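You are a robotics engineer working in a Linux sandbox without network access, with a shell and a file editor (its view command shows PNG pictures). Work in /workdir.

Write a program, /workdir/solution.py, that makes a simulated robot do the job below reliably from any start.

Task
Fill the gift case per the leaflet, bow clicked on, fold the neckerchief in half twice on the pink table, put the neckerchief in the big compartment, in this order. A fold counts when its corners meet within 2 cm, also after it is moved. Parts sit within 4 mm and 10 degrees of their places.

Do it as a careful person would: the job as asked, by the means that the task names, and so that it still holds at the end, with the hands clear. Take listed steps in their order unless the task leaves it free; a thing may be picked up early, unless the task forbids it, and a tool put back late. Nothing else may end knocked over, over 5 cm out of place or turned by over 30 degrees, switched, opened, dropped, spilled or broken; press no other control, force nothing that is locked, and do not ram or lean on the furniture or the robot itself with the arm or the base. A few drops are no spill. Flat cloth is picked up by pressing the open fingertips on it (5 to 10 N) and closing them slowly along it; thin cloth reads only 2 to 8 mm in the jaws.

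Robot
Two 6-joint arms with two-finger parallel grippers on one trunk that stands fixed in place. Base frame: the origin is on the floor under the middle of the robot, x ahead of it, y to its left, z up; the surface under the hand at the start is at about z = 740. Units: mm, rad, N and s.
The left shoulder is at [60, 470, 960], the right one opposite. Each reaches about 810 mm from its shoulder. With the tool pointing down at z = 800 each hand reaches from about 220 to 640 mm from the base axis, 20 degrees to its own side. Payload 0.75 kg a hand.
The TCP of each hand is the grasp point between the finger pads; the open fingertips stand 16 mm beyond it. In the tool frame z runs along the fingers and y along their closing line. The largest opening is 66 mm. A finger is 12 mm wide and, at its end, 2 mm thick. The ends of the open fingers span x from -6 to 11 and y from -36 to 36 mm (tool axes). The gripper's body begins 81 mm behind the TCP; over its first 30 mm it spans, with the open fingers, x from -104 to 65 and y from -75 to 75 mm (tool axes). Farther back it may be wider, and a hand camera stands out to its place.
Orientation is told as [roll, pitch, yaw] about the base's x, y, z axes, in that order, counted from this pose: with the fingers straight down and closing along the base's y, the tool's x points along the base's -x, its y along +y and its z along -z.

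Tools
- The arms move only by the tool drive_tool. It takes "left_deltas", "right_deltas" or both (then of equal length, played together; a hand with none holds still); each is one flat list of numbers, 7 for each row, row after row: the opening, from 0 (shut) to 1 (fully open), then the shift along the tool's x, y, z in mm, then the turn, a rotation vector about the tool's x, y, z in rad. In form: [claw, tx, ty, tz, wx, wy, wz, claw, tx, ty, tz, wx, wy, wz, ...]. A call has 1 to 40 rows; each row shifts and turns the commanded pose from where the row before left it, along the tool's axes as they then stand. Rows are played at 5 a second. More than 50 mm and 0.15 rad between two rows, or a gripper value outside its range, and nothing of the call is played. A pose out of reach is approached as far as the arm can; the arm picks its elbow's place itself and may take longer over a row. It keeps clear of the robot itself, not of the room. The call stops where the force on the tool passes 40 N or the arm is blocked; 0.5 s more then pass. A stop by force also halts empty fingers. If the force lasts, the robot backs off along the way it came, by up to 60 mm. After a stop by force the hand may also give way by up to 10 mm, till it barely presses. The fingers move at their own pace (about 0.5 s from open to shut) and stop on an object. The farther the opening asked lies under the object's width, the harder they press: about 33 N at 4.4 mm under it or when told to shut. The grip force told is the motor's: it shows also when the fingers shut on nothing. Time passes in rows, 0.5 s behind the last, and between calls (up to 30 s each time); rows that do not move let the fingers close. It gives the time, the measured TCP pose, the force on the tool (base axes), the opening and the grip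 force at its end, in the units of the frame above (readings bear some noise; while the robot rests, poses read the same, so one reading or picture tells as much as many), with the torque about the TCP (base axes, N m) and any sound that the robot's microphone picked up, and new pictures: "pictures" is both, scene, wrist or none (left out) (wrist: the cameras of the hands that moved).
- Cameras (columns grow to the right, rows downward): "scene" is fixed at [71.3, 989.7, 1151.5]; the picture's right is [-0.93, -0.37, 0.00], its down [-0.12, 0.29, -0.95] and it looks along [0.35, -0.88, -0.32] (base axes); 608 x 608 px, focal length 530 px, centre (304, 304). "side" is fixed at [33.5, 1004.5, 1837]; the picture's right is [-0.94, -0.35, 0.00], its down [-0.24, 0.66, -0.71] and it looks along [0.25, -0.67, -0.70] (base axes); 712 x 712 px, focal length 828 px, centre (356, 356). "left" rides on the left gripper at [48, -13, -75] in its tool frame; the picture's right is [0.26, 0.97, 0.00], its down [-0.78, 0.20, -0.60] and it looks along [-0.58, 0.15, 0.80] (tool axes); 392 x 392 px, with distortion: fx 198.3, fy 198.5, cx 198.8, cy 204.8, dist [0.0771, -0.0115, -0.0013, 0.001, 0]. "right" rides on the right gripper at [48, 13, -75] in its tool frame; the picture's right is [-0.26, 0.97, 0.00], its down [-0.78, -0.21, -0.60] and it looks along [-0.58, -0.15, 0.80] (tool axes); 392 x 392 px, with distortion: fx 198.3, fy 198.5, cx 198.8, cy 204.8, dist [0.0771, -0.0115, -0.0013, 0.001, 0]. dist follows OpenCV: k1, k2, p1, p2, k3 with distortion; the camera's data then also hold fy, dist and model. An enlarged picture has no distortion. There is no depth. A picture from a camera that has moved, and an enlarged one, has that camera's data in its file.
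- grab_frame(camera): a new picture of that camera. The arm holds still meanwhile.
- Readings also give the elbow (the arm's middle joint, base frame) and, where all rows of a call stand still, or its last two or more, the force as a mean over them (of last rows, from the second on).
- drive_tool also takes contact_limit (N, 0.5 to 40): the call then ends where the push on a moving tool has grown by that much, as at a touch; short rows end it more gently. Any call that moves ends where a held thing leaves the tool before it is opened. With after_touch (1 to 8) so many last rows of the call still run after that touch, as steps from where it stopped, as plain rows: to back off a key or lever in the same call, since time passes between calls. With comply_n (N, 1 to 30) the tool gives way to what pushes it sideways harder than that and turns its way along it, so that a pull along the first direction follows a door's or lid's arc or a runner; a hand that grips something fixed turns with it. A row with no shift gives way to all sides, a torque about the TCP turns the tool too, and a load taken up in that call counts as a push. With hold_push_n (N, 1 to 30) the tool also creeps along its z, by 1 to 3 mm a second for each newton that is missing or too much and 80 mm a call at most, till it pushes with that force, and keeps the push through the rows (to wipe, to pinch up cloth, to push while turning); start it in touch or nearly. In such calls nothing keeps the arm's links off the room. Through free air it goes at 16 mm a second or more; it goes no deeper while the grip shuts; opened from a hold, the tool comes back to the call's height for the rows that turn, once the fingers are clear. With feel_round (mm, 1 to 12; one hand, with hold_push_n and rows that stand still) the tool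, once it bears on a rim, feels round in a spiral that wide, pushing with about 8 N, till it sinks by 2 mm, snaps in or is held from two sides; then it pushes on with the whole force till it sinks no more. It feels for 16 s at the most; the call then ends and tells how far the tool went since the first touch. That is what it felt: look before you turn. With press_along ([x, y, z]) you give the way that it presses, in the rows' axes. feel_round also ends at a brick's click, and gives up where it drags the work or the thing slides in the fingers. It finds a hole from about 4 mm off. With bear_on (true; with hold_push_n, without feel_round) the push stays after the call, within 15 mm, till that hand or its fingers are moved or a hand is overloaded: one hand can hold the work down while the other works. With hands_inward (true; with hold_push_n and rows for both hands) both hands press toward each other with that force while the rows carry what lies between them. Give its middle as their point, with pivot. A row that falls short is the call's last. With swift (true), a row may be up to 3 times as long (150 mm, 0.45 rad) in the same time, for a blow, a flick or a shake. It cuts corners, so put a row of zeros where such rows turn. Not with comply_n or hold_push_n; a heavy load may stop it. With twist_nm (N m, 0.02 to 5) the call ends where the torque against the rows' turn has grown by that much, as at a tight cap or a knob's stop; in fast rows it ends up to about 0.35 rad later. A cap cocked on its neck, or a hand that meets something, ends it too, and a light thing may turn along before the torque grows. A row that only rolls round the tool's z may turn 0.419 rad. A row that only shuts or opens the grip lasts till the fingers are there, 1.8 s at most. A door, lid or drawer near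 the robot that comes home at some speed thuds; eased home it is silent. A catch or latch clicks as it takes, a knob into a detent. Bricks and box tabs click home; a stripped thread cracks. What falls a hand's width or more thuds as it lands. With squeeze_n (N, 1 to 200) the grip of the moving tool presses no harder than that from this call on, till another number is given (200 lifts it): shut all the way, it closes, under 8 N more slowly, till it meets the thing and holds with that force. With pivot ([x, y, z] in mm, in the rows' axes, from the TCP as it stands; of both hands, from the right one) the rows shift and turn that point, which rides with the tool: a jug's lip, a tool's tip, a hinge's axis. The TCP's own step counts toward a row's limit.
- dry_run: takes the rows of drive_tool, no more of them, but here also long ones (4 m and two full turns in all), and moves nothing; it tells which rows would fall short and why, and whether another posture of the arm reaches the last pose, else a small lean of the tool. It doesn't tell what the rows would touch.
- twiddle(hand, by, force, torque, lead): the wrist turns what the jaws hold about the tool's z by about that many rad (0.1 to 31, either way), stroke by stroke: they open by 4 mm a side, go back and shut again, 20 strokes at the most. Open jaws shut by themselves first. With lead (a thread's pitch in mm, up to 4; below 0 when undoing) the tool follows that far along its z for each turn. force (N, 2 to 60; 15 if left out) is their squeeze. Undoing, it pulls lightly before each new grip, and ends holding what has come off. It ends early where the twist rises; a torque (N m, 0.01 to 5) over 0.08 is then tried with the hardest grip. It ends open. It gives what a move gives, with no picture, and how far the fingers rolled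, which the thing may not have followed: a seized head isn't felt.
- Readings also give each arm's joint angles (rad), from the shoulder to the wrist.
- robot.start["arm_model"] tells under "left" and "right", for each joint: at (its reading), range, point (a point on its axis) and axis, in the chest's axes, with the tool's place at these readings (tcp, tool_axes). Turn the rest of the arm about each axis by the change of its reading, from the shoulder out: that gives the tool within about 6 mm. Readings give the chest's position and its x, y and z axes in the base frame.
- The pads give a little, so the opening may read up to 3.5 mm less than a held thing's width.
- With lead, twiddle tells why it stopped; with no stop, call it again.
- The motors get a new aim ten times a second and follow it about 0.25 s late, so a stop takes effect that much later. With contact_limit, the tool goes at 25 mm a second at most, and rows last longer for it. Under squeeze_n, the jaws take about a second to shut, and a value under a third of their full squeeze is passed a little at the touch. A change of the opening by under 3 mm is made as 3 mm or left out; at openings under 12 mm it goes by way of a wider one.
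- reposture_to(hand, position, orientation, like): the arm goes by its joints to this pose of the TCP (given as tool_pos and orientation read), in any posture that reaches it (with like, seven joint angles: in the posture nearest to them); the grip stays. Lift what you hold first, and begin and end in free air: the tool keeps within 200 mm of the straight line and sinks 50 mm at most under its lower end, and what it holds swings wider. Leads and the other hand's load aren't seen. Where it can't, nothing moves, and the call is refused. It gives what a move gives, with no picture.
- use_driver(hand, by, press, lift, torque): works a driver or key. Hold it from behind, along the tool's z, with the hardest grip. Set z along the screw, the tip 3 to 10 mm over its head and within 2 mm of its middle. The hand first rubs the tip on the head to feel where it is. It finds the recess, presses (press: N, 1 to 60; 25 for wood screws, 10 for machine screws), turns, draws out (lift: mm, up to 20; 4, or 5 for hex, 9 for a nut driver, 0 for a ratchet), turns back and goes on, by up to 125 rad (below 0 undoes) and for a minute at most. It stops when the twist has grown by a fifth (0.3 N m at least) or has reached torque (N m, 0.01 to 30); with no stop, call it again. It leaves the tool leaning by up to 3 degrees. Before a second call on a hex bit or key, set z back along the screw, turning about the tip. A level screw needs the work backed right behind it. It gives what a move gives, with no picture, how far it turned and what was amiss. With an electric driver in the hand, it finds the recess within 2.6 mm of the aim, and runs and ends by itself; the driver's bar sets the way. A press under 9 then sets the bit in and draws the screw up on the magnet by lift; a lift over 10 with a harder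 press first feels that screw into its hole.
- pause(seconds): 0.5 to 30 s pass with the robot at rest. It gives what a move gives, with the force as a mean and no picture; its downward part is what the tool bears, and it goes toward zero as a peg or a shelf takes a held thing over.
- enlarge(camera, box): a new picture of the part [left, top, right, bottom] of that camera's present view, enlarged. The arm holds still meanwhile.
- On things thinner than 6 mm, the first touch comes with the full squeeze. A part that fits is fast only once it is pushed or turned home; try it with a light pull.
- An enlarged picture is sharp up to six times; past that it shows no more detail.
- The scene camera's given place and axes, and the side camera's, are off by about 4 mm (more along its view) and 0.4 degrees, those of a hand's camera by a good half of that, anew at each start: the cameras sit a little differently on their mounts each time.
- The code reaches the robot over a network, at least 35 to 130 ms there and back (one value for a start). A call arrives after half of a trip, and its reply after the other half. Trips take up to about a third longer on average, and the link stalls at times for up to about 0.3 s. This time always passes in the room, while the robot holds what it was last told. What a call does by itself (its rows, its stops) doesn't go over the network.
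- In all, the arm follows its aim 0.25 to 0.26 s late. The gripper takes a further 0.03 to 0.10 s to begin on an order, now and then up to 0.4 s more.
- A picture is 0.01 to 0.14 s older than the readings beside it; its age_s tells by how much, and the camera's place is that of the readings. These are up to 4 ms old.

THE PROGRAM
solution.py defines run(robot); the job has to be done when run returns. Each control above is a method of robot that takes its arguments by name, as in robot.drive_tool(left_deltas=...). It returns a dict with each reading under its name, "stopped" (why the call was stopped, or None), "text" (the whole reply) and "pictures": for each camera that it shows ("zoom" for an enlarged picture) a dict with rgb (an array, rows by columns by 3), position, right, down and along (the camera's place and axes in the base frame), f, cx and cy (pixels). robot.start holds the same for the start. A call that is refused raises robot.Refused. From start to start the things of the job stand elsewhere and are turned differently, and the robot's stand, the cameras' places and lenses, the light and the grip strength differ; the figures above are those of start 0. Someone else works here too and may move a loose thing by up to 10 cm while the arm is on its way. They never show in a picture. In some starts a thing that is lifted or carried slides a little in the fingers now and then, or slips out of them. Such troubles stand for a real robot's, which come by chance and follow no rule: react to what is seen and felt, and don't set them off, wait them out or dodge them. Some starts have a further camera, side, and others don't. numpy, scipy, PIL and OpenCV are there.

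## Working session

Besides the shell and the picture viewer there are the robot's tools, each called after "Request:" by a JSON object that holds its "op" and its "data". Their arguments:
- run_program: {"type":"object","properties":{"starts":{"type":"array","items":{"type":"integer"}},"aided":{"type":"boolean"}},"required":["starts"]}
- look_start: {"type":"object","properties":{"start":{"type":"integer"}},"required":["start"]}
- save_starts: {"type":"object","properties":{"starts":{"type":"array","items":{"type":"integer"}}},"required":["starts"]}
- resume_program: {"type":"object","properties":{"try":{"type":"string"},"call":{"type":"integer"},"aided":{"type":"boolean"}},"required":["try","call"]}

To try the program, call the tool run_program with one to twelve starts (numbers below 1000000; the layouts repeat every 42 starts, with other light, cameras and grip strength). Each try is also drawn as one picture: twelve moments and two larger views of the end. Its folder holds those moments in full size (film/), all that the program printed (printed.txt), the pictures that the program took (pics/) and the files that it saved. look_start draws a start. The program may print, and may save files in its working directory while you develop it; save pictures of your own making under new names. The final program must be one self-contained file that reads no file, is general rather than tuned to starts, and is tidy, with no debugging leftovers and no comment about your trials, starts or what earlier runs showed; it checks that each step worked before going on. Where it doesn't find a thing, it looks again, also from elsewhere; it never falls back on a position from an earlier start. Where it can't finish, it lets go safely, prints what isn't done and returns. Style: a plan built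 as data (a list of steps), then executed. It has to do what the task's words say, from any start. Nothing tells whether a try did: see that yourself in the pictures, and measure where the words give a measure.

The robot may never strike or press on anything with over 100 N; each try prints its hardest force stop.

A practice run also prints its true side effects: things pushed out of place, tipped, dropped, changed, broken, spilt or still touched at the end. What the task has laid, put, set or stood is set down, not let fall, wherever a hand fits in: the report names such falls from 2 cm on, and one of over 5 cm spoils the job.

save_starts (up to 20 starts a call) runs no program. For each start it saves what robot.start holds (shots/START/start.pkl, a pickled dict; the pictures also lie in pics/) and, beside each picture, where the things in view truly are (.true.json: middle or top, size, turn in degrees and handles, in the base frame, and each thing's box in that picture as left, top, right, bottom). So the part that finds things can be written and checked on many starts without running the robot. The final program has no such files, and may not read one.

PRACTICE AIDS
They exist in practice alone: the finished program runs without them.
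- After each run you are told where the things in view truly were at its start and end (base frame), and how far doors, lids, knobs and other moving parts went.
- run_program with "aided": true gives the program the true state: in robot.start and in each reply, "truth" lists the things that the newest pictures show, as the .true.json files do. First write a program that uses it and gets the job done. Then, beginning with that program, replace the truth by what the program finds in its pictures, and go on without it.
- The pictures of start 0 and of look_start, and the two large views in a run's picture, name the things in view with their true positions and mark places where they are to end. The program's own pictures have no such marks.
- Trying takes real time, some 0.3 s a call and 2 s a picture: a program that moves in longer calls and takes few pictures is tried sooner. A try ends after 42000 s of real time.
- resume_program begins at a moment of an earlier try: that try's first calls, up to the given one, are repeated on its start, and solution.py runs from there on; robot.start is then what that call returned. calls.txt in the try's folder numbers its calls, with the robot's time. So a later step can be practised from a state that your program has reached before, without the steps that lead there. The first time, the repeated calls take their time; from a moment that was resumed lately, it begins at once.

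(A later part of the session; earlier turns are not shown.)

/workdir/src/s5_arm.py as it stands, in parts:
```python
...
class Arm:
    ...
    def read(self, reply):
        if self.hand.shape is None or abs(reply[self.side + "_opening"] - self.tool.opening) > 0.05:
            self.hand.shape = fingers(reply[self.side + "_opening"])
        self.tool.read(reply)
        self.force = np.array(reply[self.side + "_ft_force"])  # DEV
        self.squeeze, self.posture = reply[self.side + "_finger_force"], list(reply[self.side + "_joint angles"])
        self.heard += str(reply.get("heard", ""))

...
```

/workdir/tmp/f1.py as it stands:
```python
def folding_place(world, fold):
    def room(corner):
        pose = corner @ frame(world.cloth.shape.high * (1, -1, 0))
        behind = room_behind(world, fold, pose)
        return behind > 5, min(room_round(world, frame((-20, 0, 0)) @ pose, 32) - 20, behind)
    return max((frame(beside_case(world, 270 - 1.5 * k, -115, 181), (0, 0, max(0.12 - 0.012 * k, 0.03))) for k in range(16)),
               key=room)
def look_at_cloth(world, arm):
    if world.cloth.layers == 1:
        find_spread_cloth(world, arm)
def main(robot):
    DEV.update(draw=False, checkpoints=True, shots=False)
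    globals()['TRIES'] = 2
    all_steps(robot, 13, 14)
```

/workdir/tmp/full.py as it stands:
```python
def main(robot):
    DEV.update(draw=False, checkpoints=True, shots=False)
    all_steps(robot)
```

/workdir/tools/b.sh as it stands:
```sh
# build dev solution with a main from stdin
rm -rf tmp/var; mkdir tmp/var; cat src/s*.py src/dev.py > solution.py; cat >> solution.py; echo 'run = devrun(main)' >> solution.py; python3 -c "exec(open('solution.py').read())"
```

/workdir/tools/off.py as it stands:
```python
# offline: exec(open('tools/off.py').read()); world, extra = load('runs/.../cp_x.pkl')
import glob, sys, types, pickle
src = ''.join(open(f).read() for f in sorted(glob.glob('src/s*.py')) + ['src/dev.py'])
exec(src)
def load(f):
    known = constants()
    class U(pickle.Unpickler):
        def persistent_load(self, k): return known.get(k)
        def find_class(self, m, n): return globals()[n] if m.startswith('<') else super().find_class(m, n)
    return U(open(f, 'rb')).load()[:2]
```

Request:
{"op": "resume_program", "data": {"try": "160_start180", "call": 301, "aided": true}}

```text
start 180: the program ran to its end; ended at 435 s after 68 calls; force stops 0; side effects: none; picture: runs/167_start180/film.png
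truly, at the start (base frame, mm): long divider middle [415.0, 202.0, 765.0], turned 0.0 degrees; short divider middle [285.0, 333.0, 765.0], turned -90.0 degrees; short divider middle [285.0, 297.0, 765.0], turned -90.0 degrees; short divider middle [285.0, 261.0, 765.0], turned -90.0 degrees; greeting card middle [285.0, 369.0, 767.0], turned 0.0 degrees; soap box middle [592.0, 340.0, 779.0], turned 129.0 degrees; rose water bottle middle [537.0, 272.0, 785.0], turned -84.0 degrees; amber oil bottle middle [710.0, 227.0, 785.0], turned 23.0 degrees; incense box middle [259.0, 215.0, 779.0], turned 64.0 degrees; red bow middle [439.0, 466.0, 752.0], turned 81.0 degrees; neckerchief middle [463.0, -318.0, 740.0], its own corners [[312.0, -131.0, 740.0], [276.0, -469.0, 740.0], [614.0, -505.0, 740.0], [650.0, -167.0, 740.0]], 100% lying open; pink table top [580.0, -70.0, 740.0], turned -90.0 degrees; big compartment top [447.0, 45.0, 746.0], turned -90.0 degrees; gift case middle [415.0, 45.0, 765.0], turned -90.0 degrees
truly, at the end (base frame, mm): long divider middle [316.0, 65.0, 765.0], turned -90.0 degrees; short divider middle [287.0, 15.0, 765.0], turned -89.0 degrees; short divider middle [287.0, 64.0, 765.0], turned -89.0 degrees; short divider middle [286.0, 115.0, 765.0], turned 91.0 degrees; greeting card middle [534.0, 7.0, 799.0], turned 91.0 degrees; soap box middle [287.0, 140.0, 785.0], turned 90.0 degrees; rose water bottle middle [286.0, 89.0, 791.0], turned -147.0 degrees; amber oil bottle middle [287.0, 39.0, 791.0], turned -65.0 degrees; incense box middle [288.0, -12.0, 785.0], turned 0.0 degrees; red bow middle [534.0, 67.0, 788.0], turned 46.0 degrees; neckerchief middle [463.0, -318.0, 740.0], its own corners [[312.0, -131.0, 740.0],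 [276.0, -469.0, 740.0], [614.0, -505.0, 740.0], [650.0, -167.0, 740.0]], 100% lying open; big compartment top [427.0, 66.0, 746.0], turned -89.0 degrees; gift case middle [395.0, 65.0, 765.0], turned -89.0 degrees; gift case leaflet middle [818.0, -54.0, 873.0], turned -86.0 degrees
```

```bash
cd /workdir && grep -h "settle\|STEP\|RETRY\|SEATED\|TROUBLE" runs/167*/out.txt | cut -c1-140; sh tools/b.sh < tmp/full.py; cp -r src tmp/src_168
```

```text
364 STEP greeting card
375 settle 1 [-1.5  0.9  0. ] [2.5 6.6 4. ]
377 settle 0 [ 0.4  0.5 -1.2] [ 2.1  8.4 -2.2]
386 settle 0 [ 0.1 -0.  -1.3] [-1.9  2.4  0.9]
396 SEATED greet True [-0.   0.2  0.3] 0.62 true [-0.6  0.   0. ] yaw 90.0 tilt 0 case [396.0, 65.0] -90.0
396 STEP bow
409 settle 0 [1.1 0.4 0.6] [-0.2 -2.8  4.2]
412 settle 1 [ 0.6 -1.1 -0.4] [-2.4 -2.4 -5.9]
422 settle 2 [ 0.3  0.7 -1.1] [-0.7 -1.6 -1.7]
435 SEATED red b True [ 0.6 -0.7  0.1] 0.60 true [ 0.4 -0.4  0. ] yaw 46.0 tilt 0 case [395.0, 65.0] -89.0
```

Request:
{"op": "run_program", "data": {"starts": [178,185,186,187,188,189], "aided": true}}

```text
start 178: the program ran to its end; ended at 1033 s after 759 calls; force stops 0; side effects: none; picture: runs/168_start178/film.png
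truly, at the start (base frame, mm): long divider middle [415.0, 102.0, 765.0], turned 0.0 degrees; short divider middle [285.0, 233.0, 765.0], turned -90.0 degrees; short divider middle [285.0, 197.0, 765.0], turned -90.0 degrees; short divider middle [285.0, 161.0, 765.0], turned -90.0 degrees; greeting card middle [285.0, 269.0, 767.0], turned 0.0 degrees; soap box middle [464.0, 252.0, 779.0], turned 63.0 degrees; rose water bottle middle [325.0, 328.0, 785.0], turned -10.0 degrees; amber oil bottle middle [576.0, 120.0, 785.0], turned 160.0 degrees; incense box middle [530.0, 369.0, 779.0], turned 25.0 degrees; red bow middle [555.0, 192.0, 752.0], turned -157.0 degrees; neckerchief middle [455.0, -396.0, 740.0], its own corners [[272.0, -240.0, 740.0], [299.0, -579.0, 740.0], [638.0, -552.0, 740.0], [611.0, -213.0, 740.0]], 100% lying open; pink table top [580.0, -170.0, 740.0], turned -90.0 degrees; big compartment top [447.0, -55.0, 746.0], turned -90.0 degrees; gift case middle [415.0, -55.0, 765.0], turned -90.0 degrees
truly, at the end (base frame, mm): long divider middle [311.0, -47.0, 765.0], turned 90.0 degrees; short divider middle [281.0, -98.0, 765.0], turned 90.0 degrees; short divider middle [281.0, -47.0, 765.0], turned -90.0 degrees; short divider middle [281.0, 3.0, 765.0], turned -90.0 degrees; greeting card middle [528.0, -108.0, 799.0], turned 90.0 degrees; soap box middle [282.0, 27.0, 785.0], turned 0.0 degrees; rose water bottle middle [281.0, -22.0, 791.0], turned -50.0 degrees; amber oil bottle middle [282.0, -74.0, 791.0], turned 118.0 degrees; incense box middle [280.0, -123.0, 785.0], turned -90.0 degrees; red bow middle [528.0, -48.0, 788.0], turned -135.0 degrees; neckerchief middle [413.0, -61.0, 749.0], its own corners [[356.0, -121.0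, 749.0], [355.0, -136.0, 747.0], [357.0, -142.0, 750.0], [356.0, -123.0, 746.0]], 20% lying open; pink table top [580.0, -170.0, 740.0], turned -90.0 degrees; big compartment top [421.0, -48.0, 746.0], turned -90.0 degrees; gift case middle [390.0, -48.0, 765.0], turned -90.0 degrees; gift case leaflet middle [748.0, 20.0, 873.0], turned -83.0 degrees

start 185: the program ran to its end; ended at 902 s after 676 calls; force stops 0; side effects: none; picture: runs/168_start185/film.png
truly, at the start (base frame, mm): long divider middle [415.0, 202.0, 765.0], turned 0.0 degrees; short divider middle [285.0, 333.0, 765.0], turned -90.0 degrees; short divider middle [285.0, 297.0, 765.0], turned -90.0 degrees; short divider middle [285.0, 261.0, 765.0], turned -90.0 degrees; greeting card middle [285.0, 369.0, 767.0], turned 0.0 degrees; soap box middle [437.0, 489.0, 779.0], turned 96.0 degrees; rose water bottle middle [450.0, 307.0, 785.0], turned -84.0 degrees; amber oil bottle middle [458.0, 409.0, 785.0], turned 64.0 degrees; incense box middle [650.0, 324.0, 779.0], turned 66.0 degrees; red bow middle [556.0, 283.0, 752.0], turned -3.0 degrees; neckerchief middle [465.0, -291.0, 740.0], its own corners [[280.0, -138.0, 740.0], [313.0, -476.0, 740.0], [651.0, -443.0, 740.0], [618.0, -106.0, 743.0]], 100% lying open; pink table top [580.0, -70.0, 740.0], turned -90.0 degrees; big compartment top [447.0, 45.0, 746.0], turned -90.0 degrees; gift case middle [415.0, 45.0, 765.0], turned -90.0 degrees; gift case leaflet middle [695.0, -72.0, 873.0], turned -89.0 degrees
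truly, at the end (base frame, mm): long divider middle [316.0, 63.0, 765.0], turned -90.0 degrees; short divider middle [288.0, 14.0, 765.0], turned -90.0 degrees; short divider middle [286.0, 63.0, 765.0], turned -90.0 degrees; short divider middle [286.0, 113.0, 765.0], turned -90.0 degrees; greeting card middle [534.0, 4.0, 799.0], turned 90.0 degrees; soap box middle [287.0, 138.0, 785.0], turned 0.0 degrees; rose water bottle middle [286.0, 87.0, 791.0], turned -122.0 degrees; amber oil bottle middle [288.0, 36.0, 791.0], turned 5.0 degrees; incense box middle [287.0, -12.0, 785.0], turned -1.0 degrees; red bow middle [533.0, 65.0, 788.0], turned -44.0 degrees; neckerchief middle [416.0, 63.0, 750.0], its own corners [[361.0, -7.0, 750.0], [344.0, 9.0, 752.0], [363.0, 0.0, 750.0], [371.0, 1.0, 746.0]], 19% lying open; pink table top [580.0, -70.0, 740.0], turned -90.0 degrees; big compartment top [426.0, 64.0, 746.0], turned -90.0 degrees; gift case middle [395.0, 64.0, 765.0], turned -90.0 degrees; gift case leaflet middle [695.0, -72.0, 873.0], turned -89.0 degrees

start 186: the program ran to its end; ended at 989 s after 705 calls; force stops 0; side effects: none; picture: runs/168_start186/film.png
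truly, at the start (base frame, mm): long divider middle [415.0, 202.0, 765.0], turned 0.0 degrees; short divider middle [285.0, 333.0, 765.0], turned -90.0 degrees; short divider middle [285.0, 297.0, 765.0], turned -90.0 degrees; short divider middle [285.0, 261.0, 765.0], turned -90.0 degrees; greeting card middle [285.0, 369.0, 767.0], turned 0.0 degrees; soap box middle [613.0, 341.0, 779.0], turned -69.0 degrees; rose water bottle middle [410.0, 388.0, 785.0], turned 171.0 degrees; amber oil bottle middle [331.0, 481.0, 785.0], turned -145.0 degrees; incense box middle [415.0, 261.0, 779.0], turned -44.0 degrees; red bow middle [520.0, 366.0, 752.0], turned 172.0 degrees; neckerchief middle [404.0, -292.0, 740.0], its own corners [[263.0, -97.0, 740.0], [209.0, -433.0, 740.0], [545.0, -487.0, 740.0], [599.0, -151.0, 740.0]], 100% lying open; pink table top [580.0, -70.0, 740.0], turned -90.0 degrees; big compartment top [447.0, 45.0, 746.0], turned -90.0 degrees; gift case middle [415.0, 45.0, 765.0], turned -90.0 degrees; gift case leaflet middle [720.0, 29.0, 873.0], turned -92.0 degrees
truly, at the end (base frame, mm): long divider middle [317.0, 63.0, 765.0], turned -89.0 degrees; short divider middle [288.0, 13.0, 765.0], turned -90.0 degrees; short divider middle [287.0, 63.0, 765.0], turned -90.0 degrees; short divider middle [286.0, 113.0, 765.0], turned -90.0 degrees; greeting card middle [534.0, 6.0, 799.0], turned 91.0 degrees; soap box middle [287.0, 139.0, 785.0], turned 180.0 degrees; rose water bottle middle [288.0, 87.0, 791.0], turned 124.0 degrees; amber oil bottle middle [288.0, 37.0, 791.0], turned 142.0 degrees; incense box middle [288.0, -13.0, 785.0], turned -90.0 degrees; red bow middle [534.0, 66.0, 788.0], turned 136.0 degrees; neckerchief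 middle [418.0, 63.0, 750.0], its own corners [[380.0, -3.0, 749.0], [364.0, -5.0, 748.0], [371.0, 0.0, 751.0], [364.0, -3.0, 746.0]], 18% lying open; pink table top [580.0, -70.0, 740.0], turned -90.0 degrees; big compartment top [427.0, 65.0, 746.0], turned -89.0 degrees; gift case middle [395.0, 64.0, 765.0], turned -89.0 degrees; gift case leaflet middle [720.0, 29.0, 873.0], turned -92.0 degrees

start 187: the program ran to its end; ended at 889 s after 629 calls; force stops 0; side effects: none; picture: runs/168_start187/film.png
truly, at the start (base frame, mm): long divider middle [701.0, 384.0, 759.0], turned -32.0 degrees; short divider middle [285.0, 333.0, 765.0], turned -90.0 degrees; short divider middle [285.0, 297.0, 765.0], turned -90.0 degrees; short divider middle [285.0, 261.0, 765.0], turned -90.0 degrees; greeting card middle [285.0, 369.0, 767.0], turned 0.0 degrees; soap box middle [492.0, 258.0, 779.0], turned 45.0 degrees; rose water bottle middle [439.0, 463.0, 785.0], turned -157.0 degrees; amber oil bottle middle [607.0, 260.0, 785.0], turned -116.0 degrees; incense box middle [372.0, 492.0, 779.0], turned -172.0 degrees; red bow middle [512.0, 401.0, 752.0], turned -109.0 degrees; neckerchief middle [397.0, -314.0, 740.0], its own corners [[220.0, -152.0, 740.0], [235.0, -491.0, 740.0], [574.0, -476.0, 740.0], [559.0, -137.0, 740.0]], 100% lying open; pink table top [580.0, -70.0, 740.0], turned -90.0 degrees; big compartment top [447.0, 45.0, 746.0], turned -90.0 degrees; gift case middle [415.0, 45.0, 765.0], turned -90.0 degrees
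truly, at the end (base frame, mm): long divider middle [316.0, 60.0, 765.0], turned 91.0 degrees; short divider middle [288.0, 9.0, 765.0], turned -89.0 degrees; short divider middle [287.0, 59.0, 765.0], turned -89.0 degrees; short divider middle [286.0, 109.0, 765.0], turned -89.0 degrees; greeting card middle [534.0, 4.0, 799.0], turned 91.0 degrees; soap box middle [287.0, 135.0, 785.0], turned 1.0 degrees; rose water bottle middle [286.0, 84.0, 791.0], turned 128.0 degrees; amber oil bottle middle [287.0, 34.0, 791.0], turned -145.0 degrees; incense box middle [289.0, -16.0, 785.0], turned 91.0 degrees; red bow middle [533.0, 63.0, 788.0], turned -134.0 degrees; neckerchief middle [419.0, 60.0, 749.0], its own corners [[371.0, -16.0, 748.0], [359.0, -16.0, 746.0], [366.0, -11.0, 749.0], [372.0, -11.0, 746.0]], 21% lying open; pink table top [580.0, -70.0, 740.0], turned -90.0 degrees; big compartment top [426.0, 62.0, 746.0], turned -89.0 degrees; gift case middle [395.0, 61.0, 765.0], turned -89.0 degrees

start 188: the program ran to its end; ended at 891 s after 667 calls; force stops 0; side effects: none; picture: runs/168_start188/film.png
truly, at the start (base frame, mm): long divider middle [415.0, 202.0, 765.0], turned 0.0 degrees; short divider middle [285.0, 333.0, 765.0], turned -90.0 degrees; short divider middle [285.0, 297.0, 765.0], turned -90.0 degrees; short divider middle [285.0, 261.0, 765.0], turned -90.0 degrees; greeting card middle [285.0, 369.0, 767.0], turned 0.0 degrees; soap box middle [561.0, 194.0, 779.0], turned -171.0 degrees; rose water bottle middle [462.0, 304.0, 785.0], turned 156.0 degrees; amber oil bottle middle [530.0, 323.0, 785.0], turned -127.0 degrees; incense box middle [375.0, 356.0, 779.0], turned 113.0 degrees; red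 bow middle [551.0, 477.0, 752.0], turned 33.0 degrees; neckerchief middle [440.0, -288.0, 740.0], its own corners [[225.0, -181.0, 740.0], [333.0, -503.0, 740.0], [655.0, -395.0, 740.0], [547.0, -73.0, 740.0]], 100% lying open; pink table top [580.0, -70.0, 740.0], turned -90.0 degrees; big compartment top [447.0, 45.0, 746.0], turned -90.0 degrees; gift case middle [415.0, 45.0, 765.0], turned -90.0 degrees
truly, at the end (base frame, mm): long divider middle [316.0, 65.0, 765.0], turned -90.0 degrees; short divider middle [288.0, 15.0, 765.0], turned -90.0 degrees; short divider middle [286.0, 65.0, 765.0], turned -90.0 degrees; short divider middle [286.0, 114.0, 765.0], turned -89.0 degrees; greeting card middle [533.0, 7.0, 799.0], turned 91.0 degrees; soap box middle [288.0, 138.0, 785.0], turned 90.0 degrees; rose water bottle middle [286.0, 88.0, 791.0], turned 100.0 degrees; amber oil bottle middle [287.0, 40.0, 791.0], turned 173.0 degrees; incense box middle [288.0, -9.0, 785.0], turned 0.0 degrees; red bow middle [533.0, 67.0, 788.0], turned 1.0 degrees; neckerchief middle [418.0, 67.0, 750.0], its own corners [[362.0, -4.0, 747.0], [358.0, -9.0, 746.0], [359.0, -5.0, 748.0], [363.0, -2.0, 746.0]], 21% lying open; pink table top [580.0, -70.0, 740.0], turned -90.0 degrees; big compartment top [426.0, 66.0, 746.0], turned -90.0 degrees; gift case middle [395.0, 65.0, 765.0], turned -90.0 degrees

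start 189: the program ran to its end; ended at 850 s after 598 calls; force stops 0; side effects: none; picture: runs/168_start189/film.png
truly, at the start (base frame, mm): long divider middle [330.0, 277.0, 759.0], turned 5.0 degrees; short divider middle [285.0, 383.0, 765.0], turned -90.0 degrees; short divider middle [285.0, 347.0, 765.0], turned -90.0 degrees; short divider middle [285.0, 311.0, 765.0], turned -90.0 degrees; greeting card middle [285.0, 419.0, 767.0], turned 0.0 degrees; soap box middle [527.0, 305.0, 779.0], turned -95.0 degrees; rose water bottle middle [595.0, 329.0, 785.0], turned 92.0 degrees; amber oil bottle middle [574.0, 458.0, 785.0], turned -176.0 degrees; incense box middle [556.0, 392.0, 779.0], turned 60.0 degrees; red bow middle [470.0, 395.0, 752.0], turned -157.0 degrees; neckerchief middle [376.0, -246.0, 740.0], its own corners [[205.0, -77.0, 740.0], [207.0, -417.0, 740.0], [547.0, -415.0, 740.0], [545.0, -75.0, 740.0]], 100% lying open; pink table top [580.0, -20.0, 740.0], turned -90.0 degrees; big compartment top [447.0, 95.0, 746.0], turned -90.0 degrees; gift case middle [415.0, 95.0, 765.0], turned -90.0 degrees
truly, at the end (base frame, mm): long divider middle [338.0, 92.0, 765.0], turned -89.0 degrees; short divider middle [309.0, 41.0, 765.0], turned -90.0 degrees; short divider middle [309.0, 91.0, 765.0], turned -89.0 degrees; short divider middle [308.0, 141.0, 765.0], turned -89.0 degrees; greeting card middle [556.0, 33.0, 799.0], turned 90.0 degrees; soap box middle [305.0, 169.0, 785.0], turned -180.0 degrees; rose water bottle middle [308.0, 115.0, 791.0], turned 52.0 degrees; amber oil bottle middle [309.0, 66.0, 791.0], turned 112.0 degrees; incense box middle [309.0, 15.0, 785.0], turned 1.0 degrees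; red bow middle [555.0, 94.0, 788.0], turned -179.0 degrees; neckerchief middle [438.0, 70.0, 749.0], its own corners [[364.0, 9.0, 749.0], [369.0, 2.0, 747.0], [372.0, 10.0, 748.0], [370.0, 9.0, 746.0]], 20% lying open; pink table top [580.0, -20.0, 740.0], turned -90.0 degrees; big compartment top [448.0, 93.0, 746.0], turned -89.0 degrees; gift case middle [416.0, 93.0, 765.0], turned -89.0 degrees; gift case leaflet middle [790.0, 73.0, 873.0], turned -79.0 degrees
```

```bash
cd /workdir; sh tools/c.sh 168 | cut -c1-200; python3 tools/reg2.py 168; python3 tools/f1.py 168; cat tools/reg2.py tools/f1.py tools/c.sh
```

```text
168_start178 RETRY long divider; TROUBLE it does not sit right; REL1 8 [[-1,-6,6],[0,5,4]] REL2 13 END4 16 [[-2,3,3],[11,0,1],[13,0,7]] FLAT4 18 INCASE4 21 [[-2,0,3],[13,-1,1],[19,1,4]] 0.20
168_start185 TROUBLE it has been moved; TROUBLE it has been moved; STOP ['stopped in row 6 (left hand): the held thing left th; CARRY STOP [1.5, 0.0]; TROUBLE the fingers get no hold of the neckerchie
168_start186 RETRY short divider; RETRY greeting card; TROUBLE the fingers get no hold of the neckerchief; REL1 18 [[-7,-3,8],[3,8,16]] REL2 22 END4 21 [[-2,18,5],[-4,-2,0],[-11,4,6]] FLAT4 22 INCASE4
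168_start187 RETRY long divider; REL1 9 [[-1,-1,7],[3,9,2]] REL2 15 END4 15 [[2,-4,2],[-2,-15,0],[-7,-8,3]] FLAT4 16 INCASE4 14 [[5,-1,2],[5,-13,0],[0,-6,3]] 0.21
168_start188 TROUBLE it does not sit right; REL1 12 [[-1,-5,11],[1,4,2]] REL2 15 END4 11 [[2,0,4],[2,-6,1],[-6,-7,4]] FLAT4 11 INCASE4 9 [[2,-1,1],[7,-5,0],[3,-4,2]] 0.21
168_start189 REL1 10 [[1,-2,8],[7,7,3]] REL2 15 END4 13 [[2,0,1],[11,1,1],[-2,3,2]] FLAT4 12 INCASE4 9 [[0,-6,3],[7,-1,1],[-1,2,2]] 0.20
168_start178  27 31 2 [ 302. -164.] [454. -97.] [[-2,-11,8]] [[-1,9,3]] [[-1,-6,6],[0,5,4]] RETRY long divider TROUBLE it does not sit right
168_start185  30 37 2 [ 291. -166.] [ 372. -155.] [[-1,-12,11]] [[-2,14,9]] [[14,0,6],[7,12,0]] TROUBLE it has been moved TROUBLE it has been moved TROUBLE the fingers get no hold of the neckerchief
168_start186  28 35 2 [ 301. -166.] [ 401. -136.] [[-4,-10,11]] [[-1,11,9]] [[-7,-3,8],[3,8,16]] RETRY short divider RETRY greeting card TROUBLE the fingers get no hold of the neckerchief
168_start187  27 29 1 [ 295. -170.] [ 437. -104.] [[-2,-10,9]] [[-1,13,2]] [[-1,-1,7],[3,9,2]] RETRY long divider
168_start188  25 34 1 [ 297. -158.] [ 462. -100.] [[-1,-13,4]] [[1,10,4]] [[-1,-5,11],[1,4,2]] TROUBLE it does not sit right
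168_start189  27 30 2 [ 293. -160.] [451. -86.] [[-1,-10,11]] [[0,8,4]] [[1,-2,8],[7,7,3]]
import sys; sys.path.insert(0,'tools')
import numpy as np, itertools
from flap import data
np.set_printoptions(precision=1,suppress=True,linewidth=200)
R=[r for r in data(int(sys.argv[1])) if len(r['INCASE4']) and abs(r['END4']).max()<35]
def gap(a):
    c=np.r_[a,[[0,0,0]]]; return max(np.linalg.norm(c[i]-c[j]) for i,j in itertools.combinations(range(4),2))
print(len(R))
for r in R:
    s=lambda k:str(r[k].tolist()).replace(' ','').replace('],[',' ').strip('[]')
    print('%-8s'%r['d'][5:].replace('_start','/'),'U',s('UPr2'),'| L',s('LAND2'),'| E',s('END4'),'| I',s('INCASE4'),'| %d %d'%(gap(r['END4']),gap(r['INCASE4'])))
for a,b in (('LAND2','REL2'),('REL2','END4'),('END4','FLAT4'),('FLAT4','INCASE4')):
    d=np.array([r[b]-r[a] for r in R]); print(a,b,d.mean(0).ravel(),d.std(0).ravel())
for k in ('LAND2','REL2','END4','FLAT4','INCASE4'):
    d=np.array([r[k] for r in R]); print(k,d.mean(0).ravel(),d.std(0).ravel())
exec(open('tools/off.py').read())
import glob,re
for d in sorted(glob.glob('runs/%s_*'%sys.argv[1])):
    t=open(d+'/out.txt').read()
    try:
        w,p=load(d+'/cp_press1.pkl'); w2,h=load(d+'/cp_over1.pkl')
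    except Exception as e: print(d,re.findall(r'TROUBLE.*',t)); continue
    L=w.arms['left'];L2=w2.arms['left']
    print(d[5:].ljust(13),*re.findall(r'VARIANT (.*)',t),*[ '%.0f'%np.degrees(np.arccos(-a.pose()[2,2])) for a in (L,L2,w.arms['right'])], L.tip()[:2].round(), L2.tip()[:2].round(), re.findall(r'HELD1 (.*)',t)[0], re.findall(r'REL1 .*?(\[\[\S+)',t)[0],*re.findall(r'TROUBLE.*|RETRY.*',t))
# cloth summary of a run
for f in runs/$1_*/out.txt; do echo $(echo $f | cut -d/ -f2) $(grep -hE " (REL1|REL2|END4|FLAT4|INCASE4|SLID4|TROUBLE|FORCED|FAILED|RETRY|STOP)|Error" $f | awk '/gap/{print $2,$4,($2=="REL1"||$2=="END4"||$2=="INCASE4"?$7:""),($2=="INCASE4"?$NF:"");next}{$1="";print substr($0,1,60)";"}' | tr '\n' ' '); doneTraceback (most recent call last):
  File "/workdir/tools/reg2.py", line 5, in <module>
    R=[r for r in data(int(sys.argv[1])) if len(r['INCASE4']) and abs(r['END4']).max()<35]
                  ~~~~^^^^^^^^^^^^^^^^^^
  File "/workdir/tools/flap.py", line 12, in data
    r=dict(d=d,land=np.array(m[-1],int),**{k:g(k) for k in ('REL1','HELD1','UPl2','UPr2','LAND2','REL2','END4','FLAT4','INCASE4')})
                             ~^^^^
IndexError: list index out of range
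```

```bash
cd /workdir && cat tools/flap.py; sh tools/c.sh 168 | sed -n '2,3p' | cut -c150-; grep -h "SEATED\|TROUBLE\|RETRY" runs/168_start178/out.txt runs/168_start188/out.txt | cut -c1-130
```

```text
import re,glob,sys,json,pickle,numpy as np,cv2
def data(first=116):
    rows=[]
    for d in sorted(glob.glob('runs/*')):
        n=int(d[5:8])
        if n<first: continue
        try: t=open(d+'/out.txt').read(); s=open(d+'/solution.py').read()
        except: continue
        if 'END4' not in t or 'REL1' not in t or 'RESTORED' in t or 'VARIANT' in t: continue
        g=lambda tag:np.array(json.loads((re.findall(tag+r' (?:gap \d+ )?(?:xy \d+ )?(\[\[\S+\]\])',t) or ['[]'])[-1]))
        m=re.findall(r'PLAN\[14\]\[2\]\[0\].landing = \((-?\d+), (-?\d+)',s) or re.findall(r'Fold\(2, \d+, \{[^}]*\}, \((-?\d+), (-?\d+)',s)
        r=dict(d=d,land=np.array(m[-1],int),**{k:g(k) for k in ('REL1','HELD1','UPl2','UPr2','LAND2','REL2','END4','FLAT4','INCASE4')})
        for k in (1,2):
            c=re.findall(r'CHECKPOINT over%d (\d+)'%k,t)
            if c:
                for side in ('left','right'):
                    ps=sorted(glob.glob(d+'/pics/*_%s.png'%side),key=lambda p:int(p.split('/')[-1].split('_')[0]))
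                    r[side+str(k)]=[p for p in ps if int(c[-1])-22<int(p.split('/')[-1].split('_')[0])<=int(c[-1])+8]
        rows.append(r)
    return rows
if __name__=='__main__':
    R=[r for r in data() if r.get('right2')]
    R.sort(key=lambda r:r['END4'][1,0]-r['land'][0])
    print(len(R))
    ims=[]
    for r in R[:6]+R[-6:]:
        im=cv2.resize(cv2.imread(r['right2'][int(sys.argv[1])])[40:320,50:330],(380,380))
        cv2.putText(im,'%s x%d y%d z%d'%(r['d'][5:].replace('_start','/'),r['END4'][1,0]-r['land'][0]-28,r['END4'][1,1],r['LAND2'][1,2]),(3,16),0,0.55,(0,255,0),2); ims.append(im)
    cv2.imwrite('tmp/m.png',np.vstack([np.hstack(ims[i:i+4]) for i in (0,4,8)]))
; TROUBLE the fingers get no hold of the neckerchief; REL1 15 [[14,0,6],[7,12,0]] REL2 25 END4 28 [[5,-9,1],[-12,-26,3],[-6,-9,3]] FLAT4 31 INCASE4 29 [[8,-10,4],[-8,-27,6],[1,-8,4]] 0.19
21 [[-2,18,5],[-4,-2,0],[-11,4,6]] FLAT4 22 INCASE4 16 [[0,16,3],[2,0,2],[-3,7,5]] 0.18
151 RETRY long divider
173 SEATED long  True [ 0.2 -0.7 -0. ] 0.67 true [1. 1. 0.] yaw 90.0 tilt 0 case [394.0, -31.0] -90.0
214 SEATED short True [-0.3  0.6 -0.5] 0.46 true [0.2 2.  0. ] yaw -90.0 tilt 0 case [394.0, -31.0] -90.0
254 SEATED short True [ 0.   0.5 -0.4] 0.31 true [0.2 1.  0. ] yaw -90.0 tilt 0 case [394.0, -30.0] -90.0
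302 SEATED short True [ 0.1 -0.4  0.2] 0.93 true [ 0.1 -0.9  0. ] yaw 89.0 tilt 0 case [394.0, -29.0] -91.0
349 SEATED incen True [ 1.6 -4.  -0.1] 0.70 true [ 1.6 -4.4  0. ] yaw -91.0 tilt 0 case [394.0, -29.0] -91.0
352 SEATED incen True [ 1.6 -3.6  0.1] 0.58 true [ 1.6 -4.4  0. ] yaw -91.0 tilt 0 case [394.0, -29.0] -91.0
355 TROUBLE it does not sit right
393 SEATED incen True [-1.2 -0.7 -0.2] 0.23 true [-1.4 -0.4  0. ] yaw -91.0 tilt 0 case [394.0, -29.0] -91.0
431 SEATED soap  True [-0.1 -0.9  0.2] 0.64 true [-0.1 -1.4  0. ] yaw -1.0 tilt 0 case [394.0, -29.0] -91.0
470 SEATED amber True [ 0.2 -1.2  1.2] 0.22 true [ 0.7 -1.9  0. ] yaw 118.0 tilt 0 case [394.0, -29.0] -91.0
502 SEATED rose  True [-0.3  0.6  0.7] 0.83 true [-0.2  0.1  0. ] yaw -51.0 tilt 0 case [394.0, -29.0] -91.0
564 SEATED greet True [-0.2 -0.9  0.1] 0.06 true [-0.5 -0.6  0. ] yaw 89.0 tilt 0 case [394.0, -29.0] -91.0
606 SEATED red b True [ 0.5 -0.1  0.3] 0.29 true [0.4 0.4 0. ] yaw -135.0 tilt 0 case [394.0, -29.0] -91.0
124 SEATED long  True [-0.2 -0.4  0.3] 0.65 true [ 0. -1.  0.] yaw -90.0 tilt 0 case [395.0, 65.0] -90.0
165 SEATED short True [ 0.1 -0.3  0.3] 0.21 true [ 0.2 -1.   0. ] yaw -90.0 tilt 0 case [395.0, 65.0] -90.0
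206 SEATED short True [ 0.   0.4 -0.3] 0.50 true [0.2 0.  0. ] yaw -90.0 tilt 0 case [395.0, 65.0] -90.0
246 SEATED short True [ 0.3 -0.6  0.3] 0.31 true [1.2 0.  0. ] yaw -90.0 tilt 0 case [395.0, 64.0] -90.0
287 SEATED incen True [-1.   2.8 -1.7] 0.29 true [-0.8  3.5  0. ] yaw 0.0 tilt 0 case [395.0, 64.0] -90.0
290 SEATED incen True [ 1.2  3.1 -3. ] 2.39 true [-0.8  3.5  0. ] yaw 0.0 tilt 0 case [395.0, 64.0] -90.0
293 TROUBLE it does not sit right
330 SEATED incen True [ 0.7  0.8 -0.5] 0.43 true [1.2 1.5 0. ] yaw 0.0 tilt 0 case [395.0, 64.0] -90.0
374 SEATED soap  True [ 1.8 -1.9 -0.1] 0.27 true [ 2.2 -1.5  0. ] yaw 90.0 tilt 0 case [395.0, 64.0] -90.0
412 SEATED amber True [0.7 1.1 1. ] 0.23 true [1.2 1.  0. ] yaw 173.0 tilt 0 case [395.0, 64.0] -90.0
446 SEATED rose  True [-0.  -1.3  1. ] 0.32 true [ 0.2 -1.   0. ] yaw 100.0 tilt 0 case [395.0, 64.0] -90.0
480 SEATED greet True [ 0.  -0.1  1.7] 0.65 true [0.4 1.  0. ] yaw 90.0 tilt 0 case [395.0, 65.0] -90.0
517 SEATED red b True [ 0.4 -0.4  0.3] 0.65 true [-0.6  2.   0. ] yaw 1.0 tilt 0 case [395.0, 65.0] -90.0
```

```bash
cd /workdir && sed -i 's/\\((-?\\d+), (-?\\d+)'"'"',s)$/\\((-?\\d+)[.5]*, (-?\\d+)'"'"',s)/' tools/flap.py && python3 tools/reg2.py 168; sed -n '/STEP first fold/,/STEP case back/p' runs/168_start185/out.txt | grep -v "settle\|CHECKPOINT" | cut -c1-150
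```

```text
6
168/178  U -2,-14,13 -1,-17,12 | L -3,2,3 -9,-3,20 -8,-4,21 | E -2,3,3 11,0,1 13,0,7 | I -2,0,3 13,-1,1 19,1,4 | 15 21
168/185  U -5,-20,13 -3,-12,4 | L 5,-5,7 -16,-19,21 -19,-12,15 | E 5,-9,1 -12,-26,3 -6,-9,3 | I 8,-10,4 -8,-27,6 1,-8,4 | 28 28
168/186  U -3,-15,14 -3,-9,2 | L -2,17,6 -14,1,20 -21,4,11 | E -2,18,5 -4,-2,0 -11,4,6 | I 0,16,3 2,0,2 -3,7,5 | 20 16
168/187  U -2,-18,10 -3,-15,2 | L 2,-2,11 -13,-13,15 -15,-8,12 | E 2,-4,2 -2,-15,0 -7,-8,3 | I 5,-1,2 5,-13,0 0,-6,3 | 15 13
168/188  U -1,-6,14 0,-13,-1 | L 0,1,10 -12,-2,24 -21,-7,12 | E 2,0,4 2,-6,1 -6,-7,4 | I 2,-1,1 7,-5,0 3,-4,2 | 10 8
168/189  U 0,-11,18 0,-9,6 | L 0,2,8 -6,1,26 -13,2,18 | E 2,0,1 11,1,1 -2,3,2 | I 0,-6,3 7,-1,1 -1,2,2 | 13 8
LAND2 REL2 [  0.8   0.   -2.   13.5  -1.3 -18.8   7.   -1.   -8.5] [0.7 0.8 2.2 3.4 2.4 3.2 4.  1.5 3.9]
REL2 END4 [ 0.  -1.2 -2.8 -0.8 -0.8 -1.2  6.   2.3 -2.2] [0.6 1.8 3.2 2.3 1.3 1.1 3.6 1.2 1.1]
END4 FLAT4 [ 0.2  0.   1.  -0.2 -1.2  0.  -0.7 -1.   0.7] [1.2 1.  1.2 1.1 0.7 0.  2.2 0.8 1.1]
FLAT4 INCASE4 [ 0.8 -1.7 -1.   3.5  1.3  0.7  7.   2.5 -1.5] [1.1 2.3 1.4 3.2 1.9 1.4 3.7 2.1 1.4]
LAND2 [  0.3   2.5   7.5 -11.7  -5.8  21.  -16.2  -4.2  14.8] [2.6 6.9 2.6 3.3 7.5 3.5 4.7 5.6 3.6]
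REL2 [ 1.2  2.5  5.5  1.8 -7.2  2.2 -9.2 -5.2  6.3] [2.3 6.9 2.7 6.4 8.5 0.4 7.9 6.2 1.5]
END4 [ 1.2  1.3  2.7  1.  -8.   1.  -3.2 -2.8  4.2] [2.5 8.4 1.5 8.2 9.6 1.  7.7 5.3 1.8]
FLAT4 [ 1.3  1.3  3.7  0.8 -9.2  1.  -3.8 -3.8  4.8] [ 2.7  8.1  0.9  8.2 10.   1.   8.7  5.6  2. ]
INCASE4 [ 2.2 -0.3  2.7  4.3 -7.8  1.7  3.2 -1.3  3.3] [3.4 8.1 0.9 6.4 9.6 2.1 7.3 5.2 1.1]
468 STEP first fold
468 PLACE [ 256. -145.]
480 candidate neckerchief [ 467.8 -284.6  740. ] -0.00 0.79
480 STAGE [26.3 12.1] 3.93
487 touch right [1.4 0.9 2.2] [-3.6 -0.3 -0.2] [ 0.2 -0.4  9.4]
494 candidate neckerchief [ 430.4 -308.8  740. ] -0.00 0.81
494 STAGE [-1.5  0.1] 0.31
499 CORNER right [[-1,-1,0]]
506 CORNER left [[0,-1,0]]
513 touch right [-0.9 -0.4  0.2] [-2.4  3.9  4.1] [-2.1 -0.4 17.5]
518 touch left [ 0.9 -0.9  0.6] [-4.1 -0.4 -3. ] [-2.5  3.6 14.2]
522 SHUT [(1.6, 3.3), (1.2, 33.1)]
526 STOP ['stopped in row 6 (left hand): the held thing left the tool; the commanded pose is now the measured one']
526 CARRY STOP [1.5, 0.0]
527 UPr1 [[-2,-12,4]]
first fold: the fingers get no hold of the neckerchief
532 TROUBLE the fingers get no hold of the neckerchief
532 PLACE [ 256. -145.]
545 candidate neckerchief [ 428.8 -315.5  740. ] -0.00 0.45
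545 candidate neckerchief [ 407.  -315.8  740. ] -0.04 0.68
545 candidate neckerchief [ 407.  -315.8  740. ] -0.04 0.68
545 candidate neckerchief [ 406.4 -315.9  740. ] -0.07 0.68
545 STAGE [-19.2  -0.3] -1.68
553 touch right [1.1 0.1 1.7] [-3.7 -0.4  4.4] [-0.8 -1.7  9. ]
559 candidate neckerchief [ 429.8 -308.1  740. ] -0.00 0.66
559 candidate neckerchief [ 429.8 -308.1  740. ] -0.04 0.66
559 candidate neckerchief [ 429.8 -308.   740. ] -0.04 0.65
559 candidate neckerchief [ 429.8 -308.1  740. ] -0.07 0.66
559 STAGE [-3.3 -0.3] 0.71
565 CORNER right [[2,-1,9]]
572 CORNER left [[-1,3,3]]
579 touch right [-0.4 -0.4  0.2] [-7.4  3.1  1.6] [ 0.8  0.2 13.8]
584 touch left [-0.8 -1.4  0.7] [-2.5 -8.7  3.1] [ 0.4 -1.6 11.9]
588 SHUT [(1.8, 18.3), (1.6, 33.4)]
591 UPr1 [[-1,-12,11]]
591 TEST ['r', 'l'] [(1.8, 17.7), (1.6, 16.5)]
591 HELD1 [[-1,-12,11]] [[-2,14,9]]
598 SEEN left [[-1,7,0]]
598 SEEN right [[-1,-5,0]]
601 SEEN left [[0,2,0]]
601 SEEN right [[-1,-5,0]]
608 SEEN left [[-1,-2,0]]
608 SEEN right [[-1,-4,0]]
614 COVER1 [0,-2] [-11,-15,-6,-4]
625 REL1 gap 15 xy 14 [[14,0,6],[7,12,0]] [-3,-13] 12 0.48
637 OUTLINE [ 323.5 -298.7] 92.02 [320.5 157.2] [160.3 337.5]
637 STEP swing the neckerchief round
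649 touch right [0.1 0.5 1.3] [-1.8 -0.6  1. ] [-1.  -0.4  8.5]
661 STEP second fold
665 PLACE [ 266. -145.]
673 OUTLINE [ 350.2 -294.7] 9.18 [328.3 159.1] [334.6 163.8]
673 STAGE [-96.2 -91.8] 5.74
681 touch right [-1.7 -0.6  1.2] [-3.3  5.6 -9.3] [-1.2 -0.2  9.7]
692 OUTLINE [ 437.7 -219.5] 2.64 [323.2 159.7] [338.1 163.9]
692 STAGE [ 6.4 -2.5] -0.80
698 CORNER right [[5,-4,0],[-5,2,0]]
706 CORNER left []
712 touch right [ 0.3 -0.1 -0.3] [-3.   2.5  2.5] [ 1.3  0.1 17.6]
717 touch left [-1.1 -0.2  0.4] [ 6.3 -9.   0.6] [ 3.2 -6.9  9. ]
721 SHUT [(1.9, 4.2)]
724 UPl2 [[-7,-22,-1],[-13,-14,2]]
728 SHUT [(1.8, 13.7)]
732 UPr2 [[-5,-20,13],[-3,-12,4]]
732 TEST ['r', 'l'] [(1.8, 14.2), (1.6, 16.2)]
732 HELD2 [[-5,-20,13],[-3,-12,4]] []
739 SEEN left []
739 SEEN right [[3,4,4],[-4,10,0]]
741 SEEN left []
741 SEEN right [[2,1,5],[-6,7,0]]
748 SEEN left []
748 SEEN right [[1,1,7],[-4,7,0]]
754 LAND2 gap 32 xy 25 [[5,-5,7],[-16,-19,21],[-19,-12,15]] [-4,6] 22 0.23
754 COVER2 [0,-1] [-1,-22,-25,-7]
761 REL2 gap 25 xy 25 [[5,-5,6],[-7,-23,2],[-18,-14,7]] [-4,7] 21 0.23
775 touch right [-0.  -1.4  2. ] [ 7.3 -1.1  4.6] [0.3 0.2 6.6]
782 END4 gap 28 xy 28 [[5,-9,1],[-12,-26,3],[-6,-9,3]] [-5,7] 21 0.23
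790 OUTLINE [ 354.2 -181.5] 14.96 [148.7 158.1] [154.  166.6]
790 STEP case back in its place
```

```bash
cd /workdir && sed -n '/STEP first fold/,/STEP case back/p' runs/168_start186/out.txt | grep -v "settle\|CHECKPOINT\|candidate\|touch\|PLACE" | cut -c1-150; cat src/sa_sight.py | sed -n '/^def find_corner/,$p'
```

```text
509 STEP first fold
520 STAGE [ 3.9 48.8] -10.93
536 STAGE [14.6 22.2] -5.07
549 STAGE [ 8.8 10.2] -2.20
564 STAGE [8.6 8.2] -1.77
578 STAGE [6.6 5.5] -1.35
583 CORNER right [[-4,0,0]]
590 CORNER left [[1,0,0]]
607 SHUT [(1.8, 3.8), (1.6, 4.8)]
610 UPr1 [[-3,-12,8]]
first fold: the fingers get no hold of the neckerchief
617 TROUBLE the fingers get no hold of the neckerchief
630 STAGE [-21.3   7.9] -1.06
644 STAGE [-2.6  1.5] 0.31
650 CORNER right [[-8,4,8]]
657 CORNER left [[0,1,5]]
672 SHUT [(1.8, 3.5), (1.8, 5.1)]
676 UPr1 [[-4,-10,11]]
676 TEST ['r', 'l'] [(1.7, 16.7), (1.7, 17.0)]
676 HELD1 [[-4,-10,11]] [[-1,11,9]]
683 SEEN left [[1,0,0]]
683 SEEN right [[-2,-6,0]]
686 SEEN left [[0,0,0]]
686 SEEN right [[-4,-6,0]]
693 SEEN left [[0,-2,0]]
693 SEEN right [[-3,-4,0]]
700 COVER1 [0,2] [-7,-15,-4,2]
711 REL1 gap 18 xy 9 [[-7,-3,8],[3,8,16]] [-4,-6] 16 0.43
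724 OUTLINE [ 337.2 -283. ] 87.86 [329.5 132.9] [339.5 137. ]
724 STEP swing the neckerchief round
747 STEP second fold
758 OUTLINE [ 370.  -280.4] 3.43 [329.4 134.1] [337.2 140.5]
758 STAGE [-72.8 -70.6] -1.15
777 OUTLINE [ 436.3 -203.1] 4.56 [329.9 134.2] [337.1 139.1]
777 STAGE [-2.1 -2. ] -0.02
783 CORNER right [[3,-3,10],[-6,5,0]]
791 CORNER left []
806 SHUT [(1.6, 33.1)]
810 UPl2 [[-6,-20,6],[-13,-11,3]]
814 SHUT [(1.8, 33.2)]
817 UPr2 [[-3,-15,14],[-3,-9,2]]
817 TEST ['r', 'l'] [(1.9, 17.1), (1.6, 16.6)]
817 HELD2 [[-3,-14,14],[-3,-9,2]] []
824 SEEN left []
824 SEEN right [[-2,12,5],[-1,-4,0]]
827 SEEN left []
827 SEEN right [[-3,12,6],[-3,-6,0]]
833 SEEN left []
833 SEEN right [[-3,11,7],[-3,-5,0]]
840 LAND2 gap 24 xy 23 [[-2,17,6],[-14,1,20],[-21,4,11]] [-3,-5] 24 0.21
840 COVER2 [-1,2] [-6,-17,-25,-3]
847 REL2 gap 22 xy 22 [[-1,17,5],[-4,-2,2],[-18,2,8]] [-3,-5] 24 0.21
866 END4 gap 21 xy 20 [[-2,18,5],[-4,-2,0],[-11,4,6]] [-5,-5] 23 0.21
875 OUTLINE [ 345.6 -145.7] -1.77 [147.1 138.1] [145.1 153.6]
875 STEP case back in its place
def find_corner(world, arm, guess, way, behind=45):
    """The frame guess, shifted to the cloth's corner that points the given way (signs of x and y)."""
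    own = apply(inv(guess), silhouette(world, [world.picture(arm.side)], TABLE_Z - 1)[0])[:, :2] * way
    own = own[((own > (-behind, -120)) & (own < 60)).all(1)]
    if len(own) < 40:
        raise Trouble("a corner of the neckerchief is not to be seen")
    own = own[norm(own - own[own.sum(1).argmax()], axis=1) < 28]
    return guess @ frame((*(np.percentile(own, 98, axis=0) + 1) * way, 0))
```

```bash
cd /workdir && cat > tools/miss.py <<'EOF'
import glob,re,sys
# first-fold pinch outcomes
n=0;rows=[]
for d in sorted(glob.glob('runs/*')):
    k=int(d[5:8])
    if k<int(sys.argv[1]): continue
    try: t=open(d+'/out.txt').read()
    except: continue
    if 'STEP first fold' not in t or 'RESTORED' in t: continue
    a=t.split('STEP first fold')[1]; f1=a.split('STEP swing')[0]; f2=a.split('STEP second fold')[1].split('STEP case back')[0] if 'STEP second fold' in a else ''
    g=lambda tag:(re.findall(tag+r' gap (\d+)',t) or ['-'])[-1]
    print(d[5:].replace('_start','/'),*re.findall(r'VARIANT (.*)',t),'F1',*[s.replace(' ','') for s in re.findall(r'SHUT (.*)',f1)],len(re.findall('TROUBLE',f1)),'F2',len(re.findall('TROUBLE',f2)),'|',g('REL1'),g('END4'),g('INCASE4'))
EOF
python3 tools/miss.py 156
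```

```text
156/160 F1 [(1.6,18.4),(1.6,33.5)] 0 F2 0 | 11 12 12
156/172 F1 [(1.9,3.6),(1.9,2.2)] [(1.6,28.8),(2.2,3.0)] 1 F2 0 | 18 18 17
156/173 F1 [(1.7,18.5),(1.8,6.1)] 0 F2 0 | 12 18 18
156/174 F1 [(1.6,32.8),(1.5,32.8)] 0 F2 0 | 10 15 14
157/175 F1 [(1.6,9.8),(1.6,9.4)] 0 F2 0 | 21 13 13
157/176 F1 [(1.7,32.6),(1.7,9.9)] 0 F2 0 | 15 8 6
157/177 F1 [(1.7,33.2),(1.5,33.0)] 0 F2 0 | 10 19 22
157/179 F1 [(1.6,17.6),(1.6,33.1)] 0 F2 0 | 16 15 17
157/52 F1 8 F2 0 | - - -
157/75 F1 8 F2 0 | - - -
160/180 F1 [(1.4,30.8),(1.8,31.2)] 0 F2 0 | 20 28 24
160/181 F1 [(1.7,12.9),(1.9,2.7)] 0 F2 0 | 15 14 13
160/182 F1 [(2.1,3.1),(1.6,22.1)] 0 F2 0 | 16 9 14
160/183 F1 [(1.6,24.3),(1.6,23.9)] 0 F2 0 | 7 16 15
160/184 F1 [(1.7,13.6),(1.7,7.9)] 0 F2 0 | 17 16 19
160/75 F1 [(1.8,5.3),(1.8,33.3)] 0 F2 0 | 11 16 12
161/144 F1 [(1.9,9.4),(1.9,5.0)] 0 F2 0 | 10 - -
161/172 F1 [(1.6,16.8),(1.6,9.7)] 0 F2 0 | 10 - -
161/173 F1 [(1.5,16.4),(1.7,7.1)] 0 F2 0 | 9 - -
161/175 F1 [(1.6,27.3),(1.9,4.3)] 0 F2 0 | 11 - -
161/180 F1 [(1.4,30.8),(1.8,4.0)] 0 F2 0 | 20 - -
161/182 F1 [(1.6,10.6),(1.8,4.2)] 0 F2 0 | 9 - -
162/160 F1 [(1.6,12.3),(1.6,4.3)] 0 F2 0 | 11 - -
162/173 F1 [(1.7,16.4),(1.7,13.3)] 0 F2 0 | 10 - -
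162/175 F1 [(1.9,1.9),(1.6,8.7)] 0 F2 0 | 20 - -
162/180 F1 [(1.4,31.2),(1.8,31.8)] 0 F2 0 | 17 - -
162/182 F1 [(2.1,2.6),(1.8,2.8)] 0 F2 0 | 12 - -
162/184 F1 [(1.7,17.4),(1.8,5.8)] 0 F2 0 | 14 - -
163/160 F1 [(1.6,32.9),(1.6,5.1)] 0 F2 0 | 9 - -
163/173 F1 [(1.5,14.5),(2.0,8.5)] 0 F2 0 | 9 - -
163/175 F1 [(1.6,27.4),(1.2,27.3)] 0 F2 0 | 12 - -
163/180 F1 [(1.4,31.6),(1.8,7.2)] 0 F2 0 | 7 - -
163/182 F1 [(1.8,3.9),(1.6,6.7)] 0 F2 0 | 12 - -
163/184 F1 [(1.7,15.5),(1.8,2.8)] 0 F2 0 | 11 - -
164/104 F1 [(1.9,4.4),(1.6,3.9)] 0 F2 0 | 10 14 14
164/132 F1 [(1.7,25.1),(1.7,2.6)] 0 F2 0 | 8 12 9
164/155 F1 [(1.6,33.2),(1.9,4.5)] 0 F2 0 | 15 14 12
164/177 F1 [(1.7,11.5),(1.9,1.0)] 0 F2 0 | 10 27 22
164/180 F1 [(1.8,12.8),(1.8,5.8)] 0 F2 0 | 14 9 5
164/184 F1 [(1.8,5.5),(1.8,2.5)] 0 F2 0 | 14 17 16
168/178 F1 [(1.6,33.2),(1.9,3.7)] 0 F2 0 | 8 16 21
168/185 F1 [(1.6,3.3),(1.2,33.1)] [(1.8,18.3),(1.6,33.4)] 1 F2 0 | 15 28 29
168/186 F1 [(1.8,3.8),(1.6,4.8)] [(1.8,3.5),(1.8,5.1)] 1 F2 0 | 18 21 16
168/187 F1 [(1.7,11.2),(1.7,5.0)] 0 F2 0 | 9 15 14
168/188 F1 [(1.6,32.3),(1.0,32.1)] 0 F2 0 | 12 11 9
168/189 F1 [(1.4,32.3),(1.7,3.5)] 0 F2 0 | 10 13 9
```

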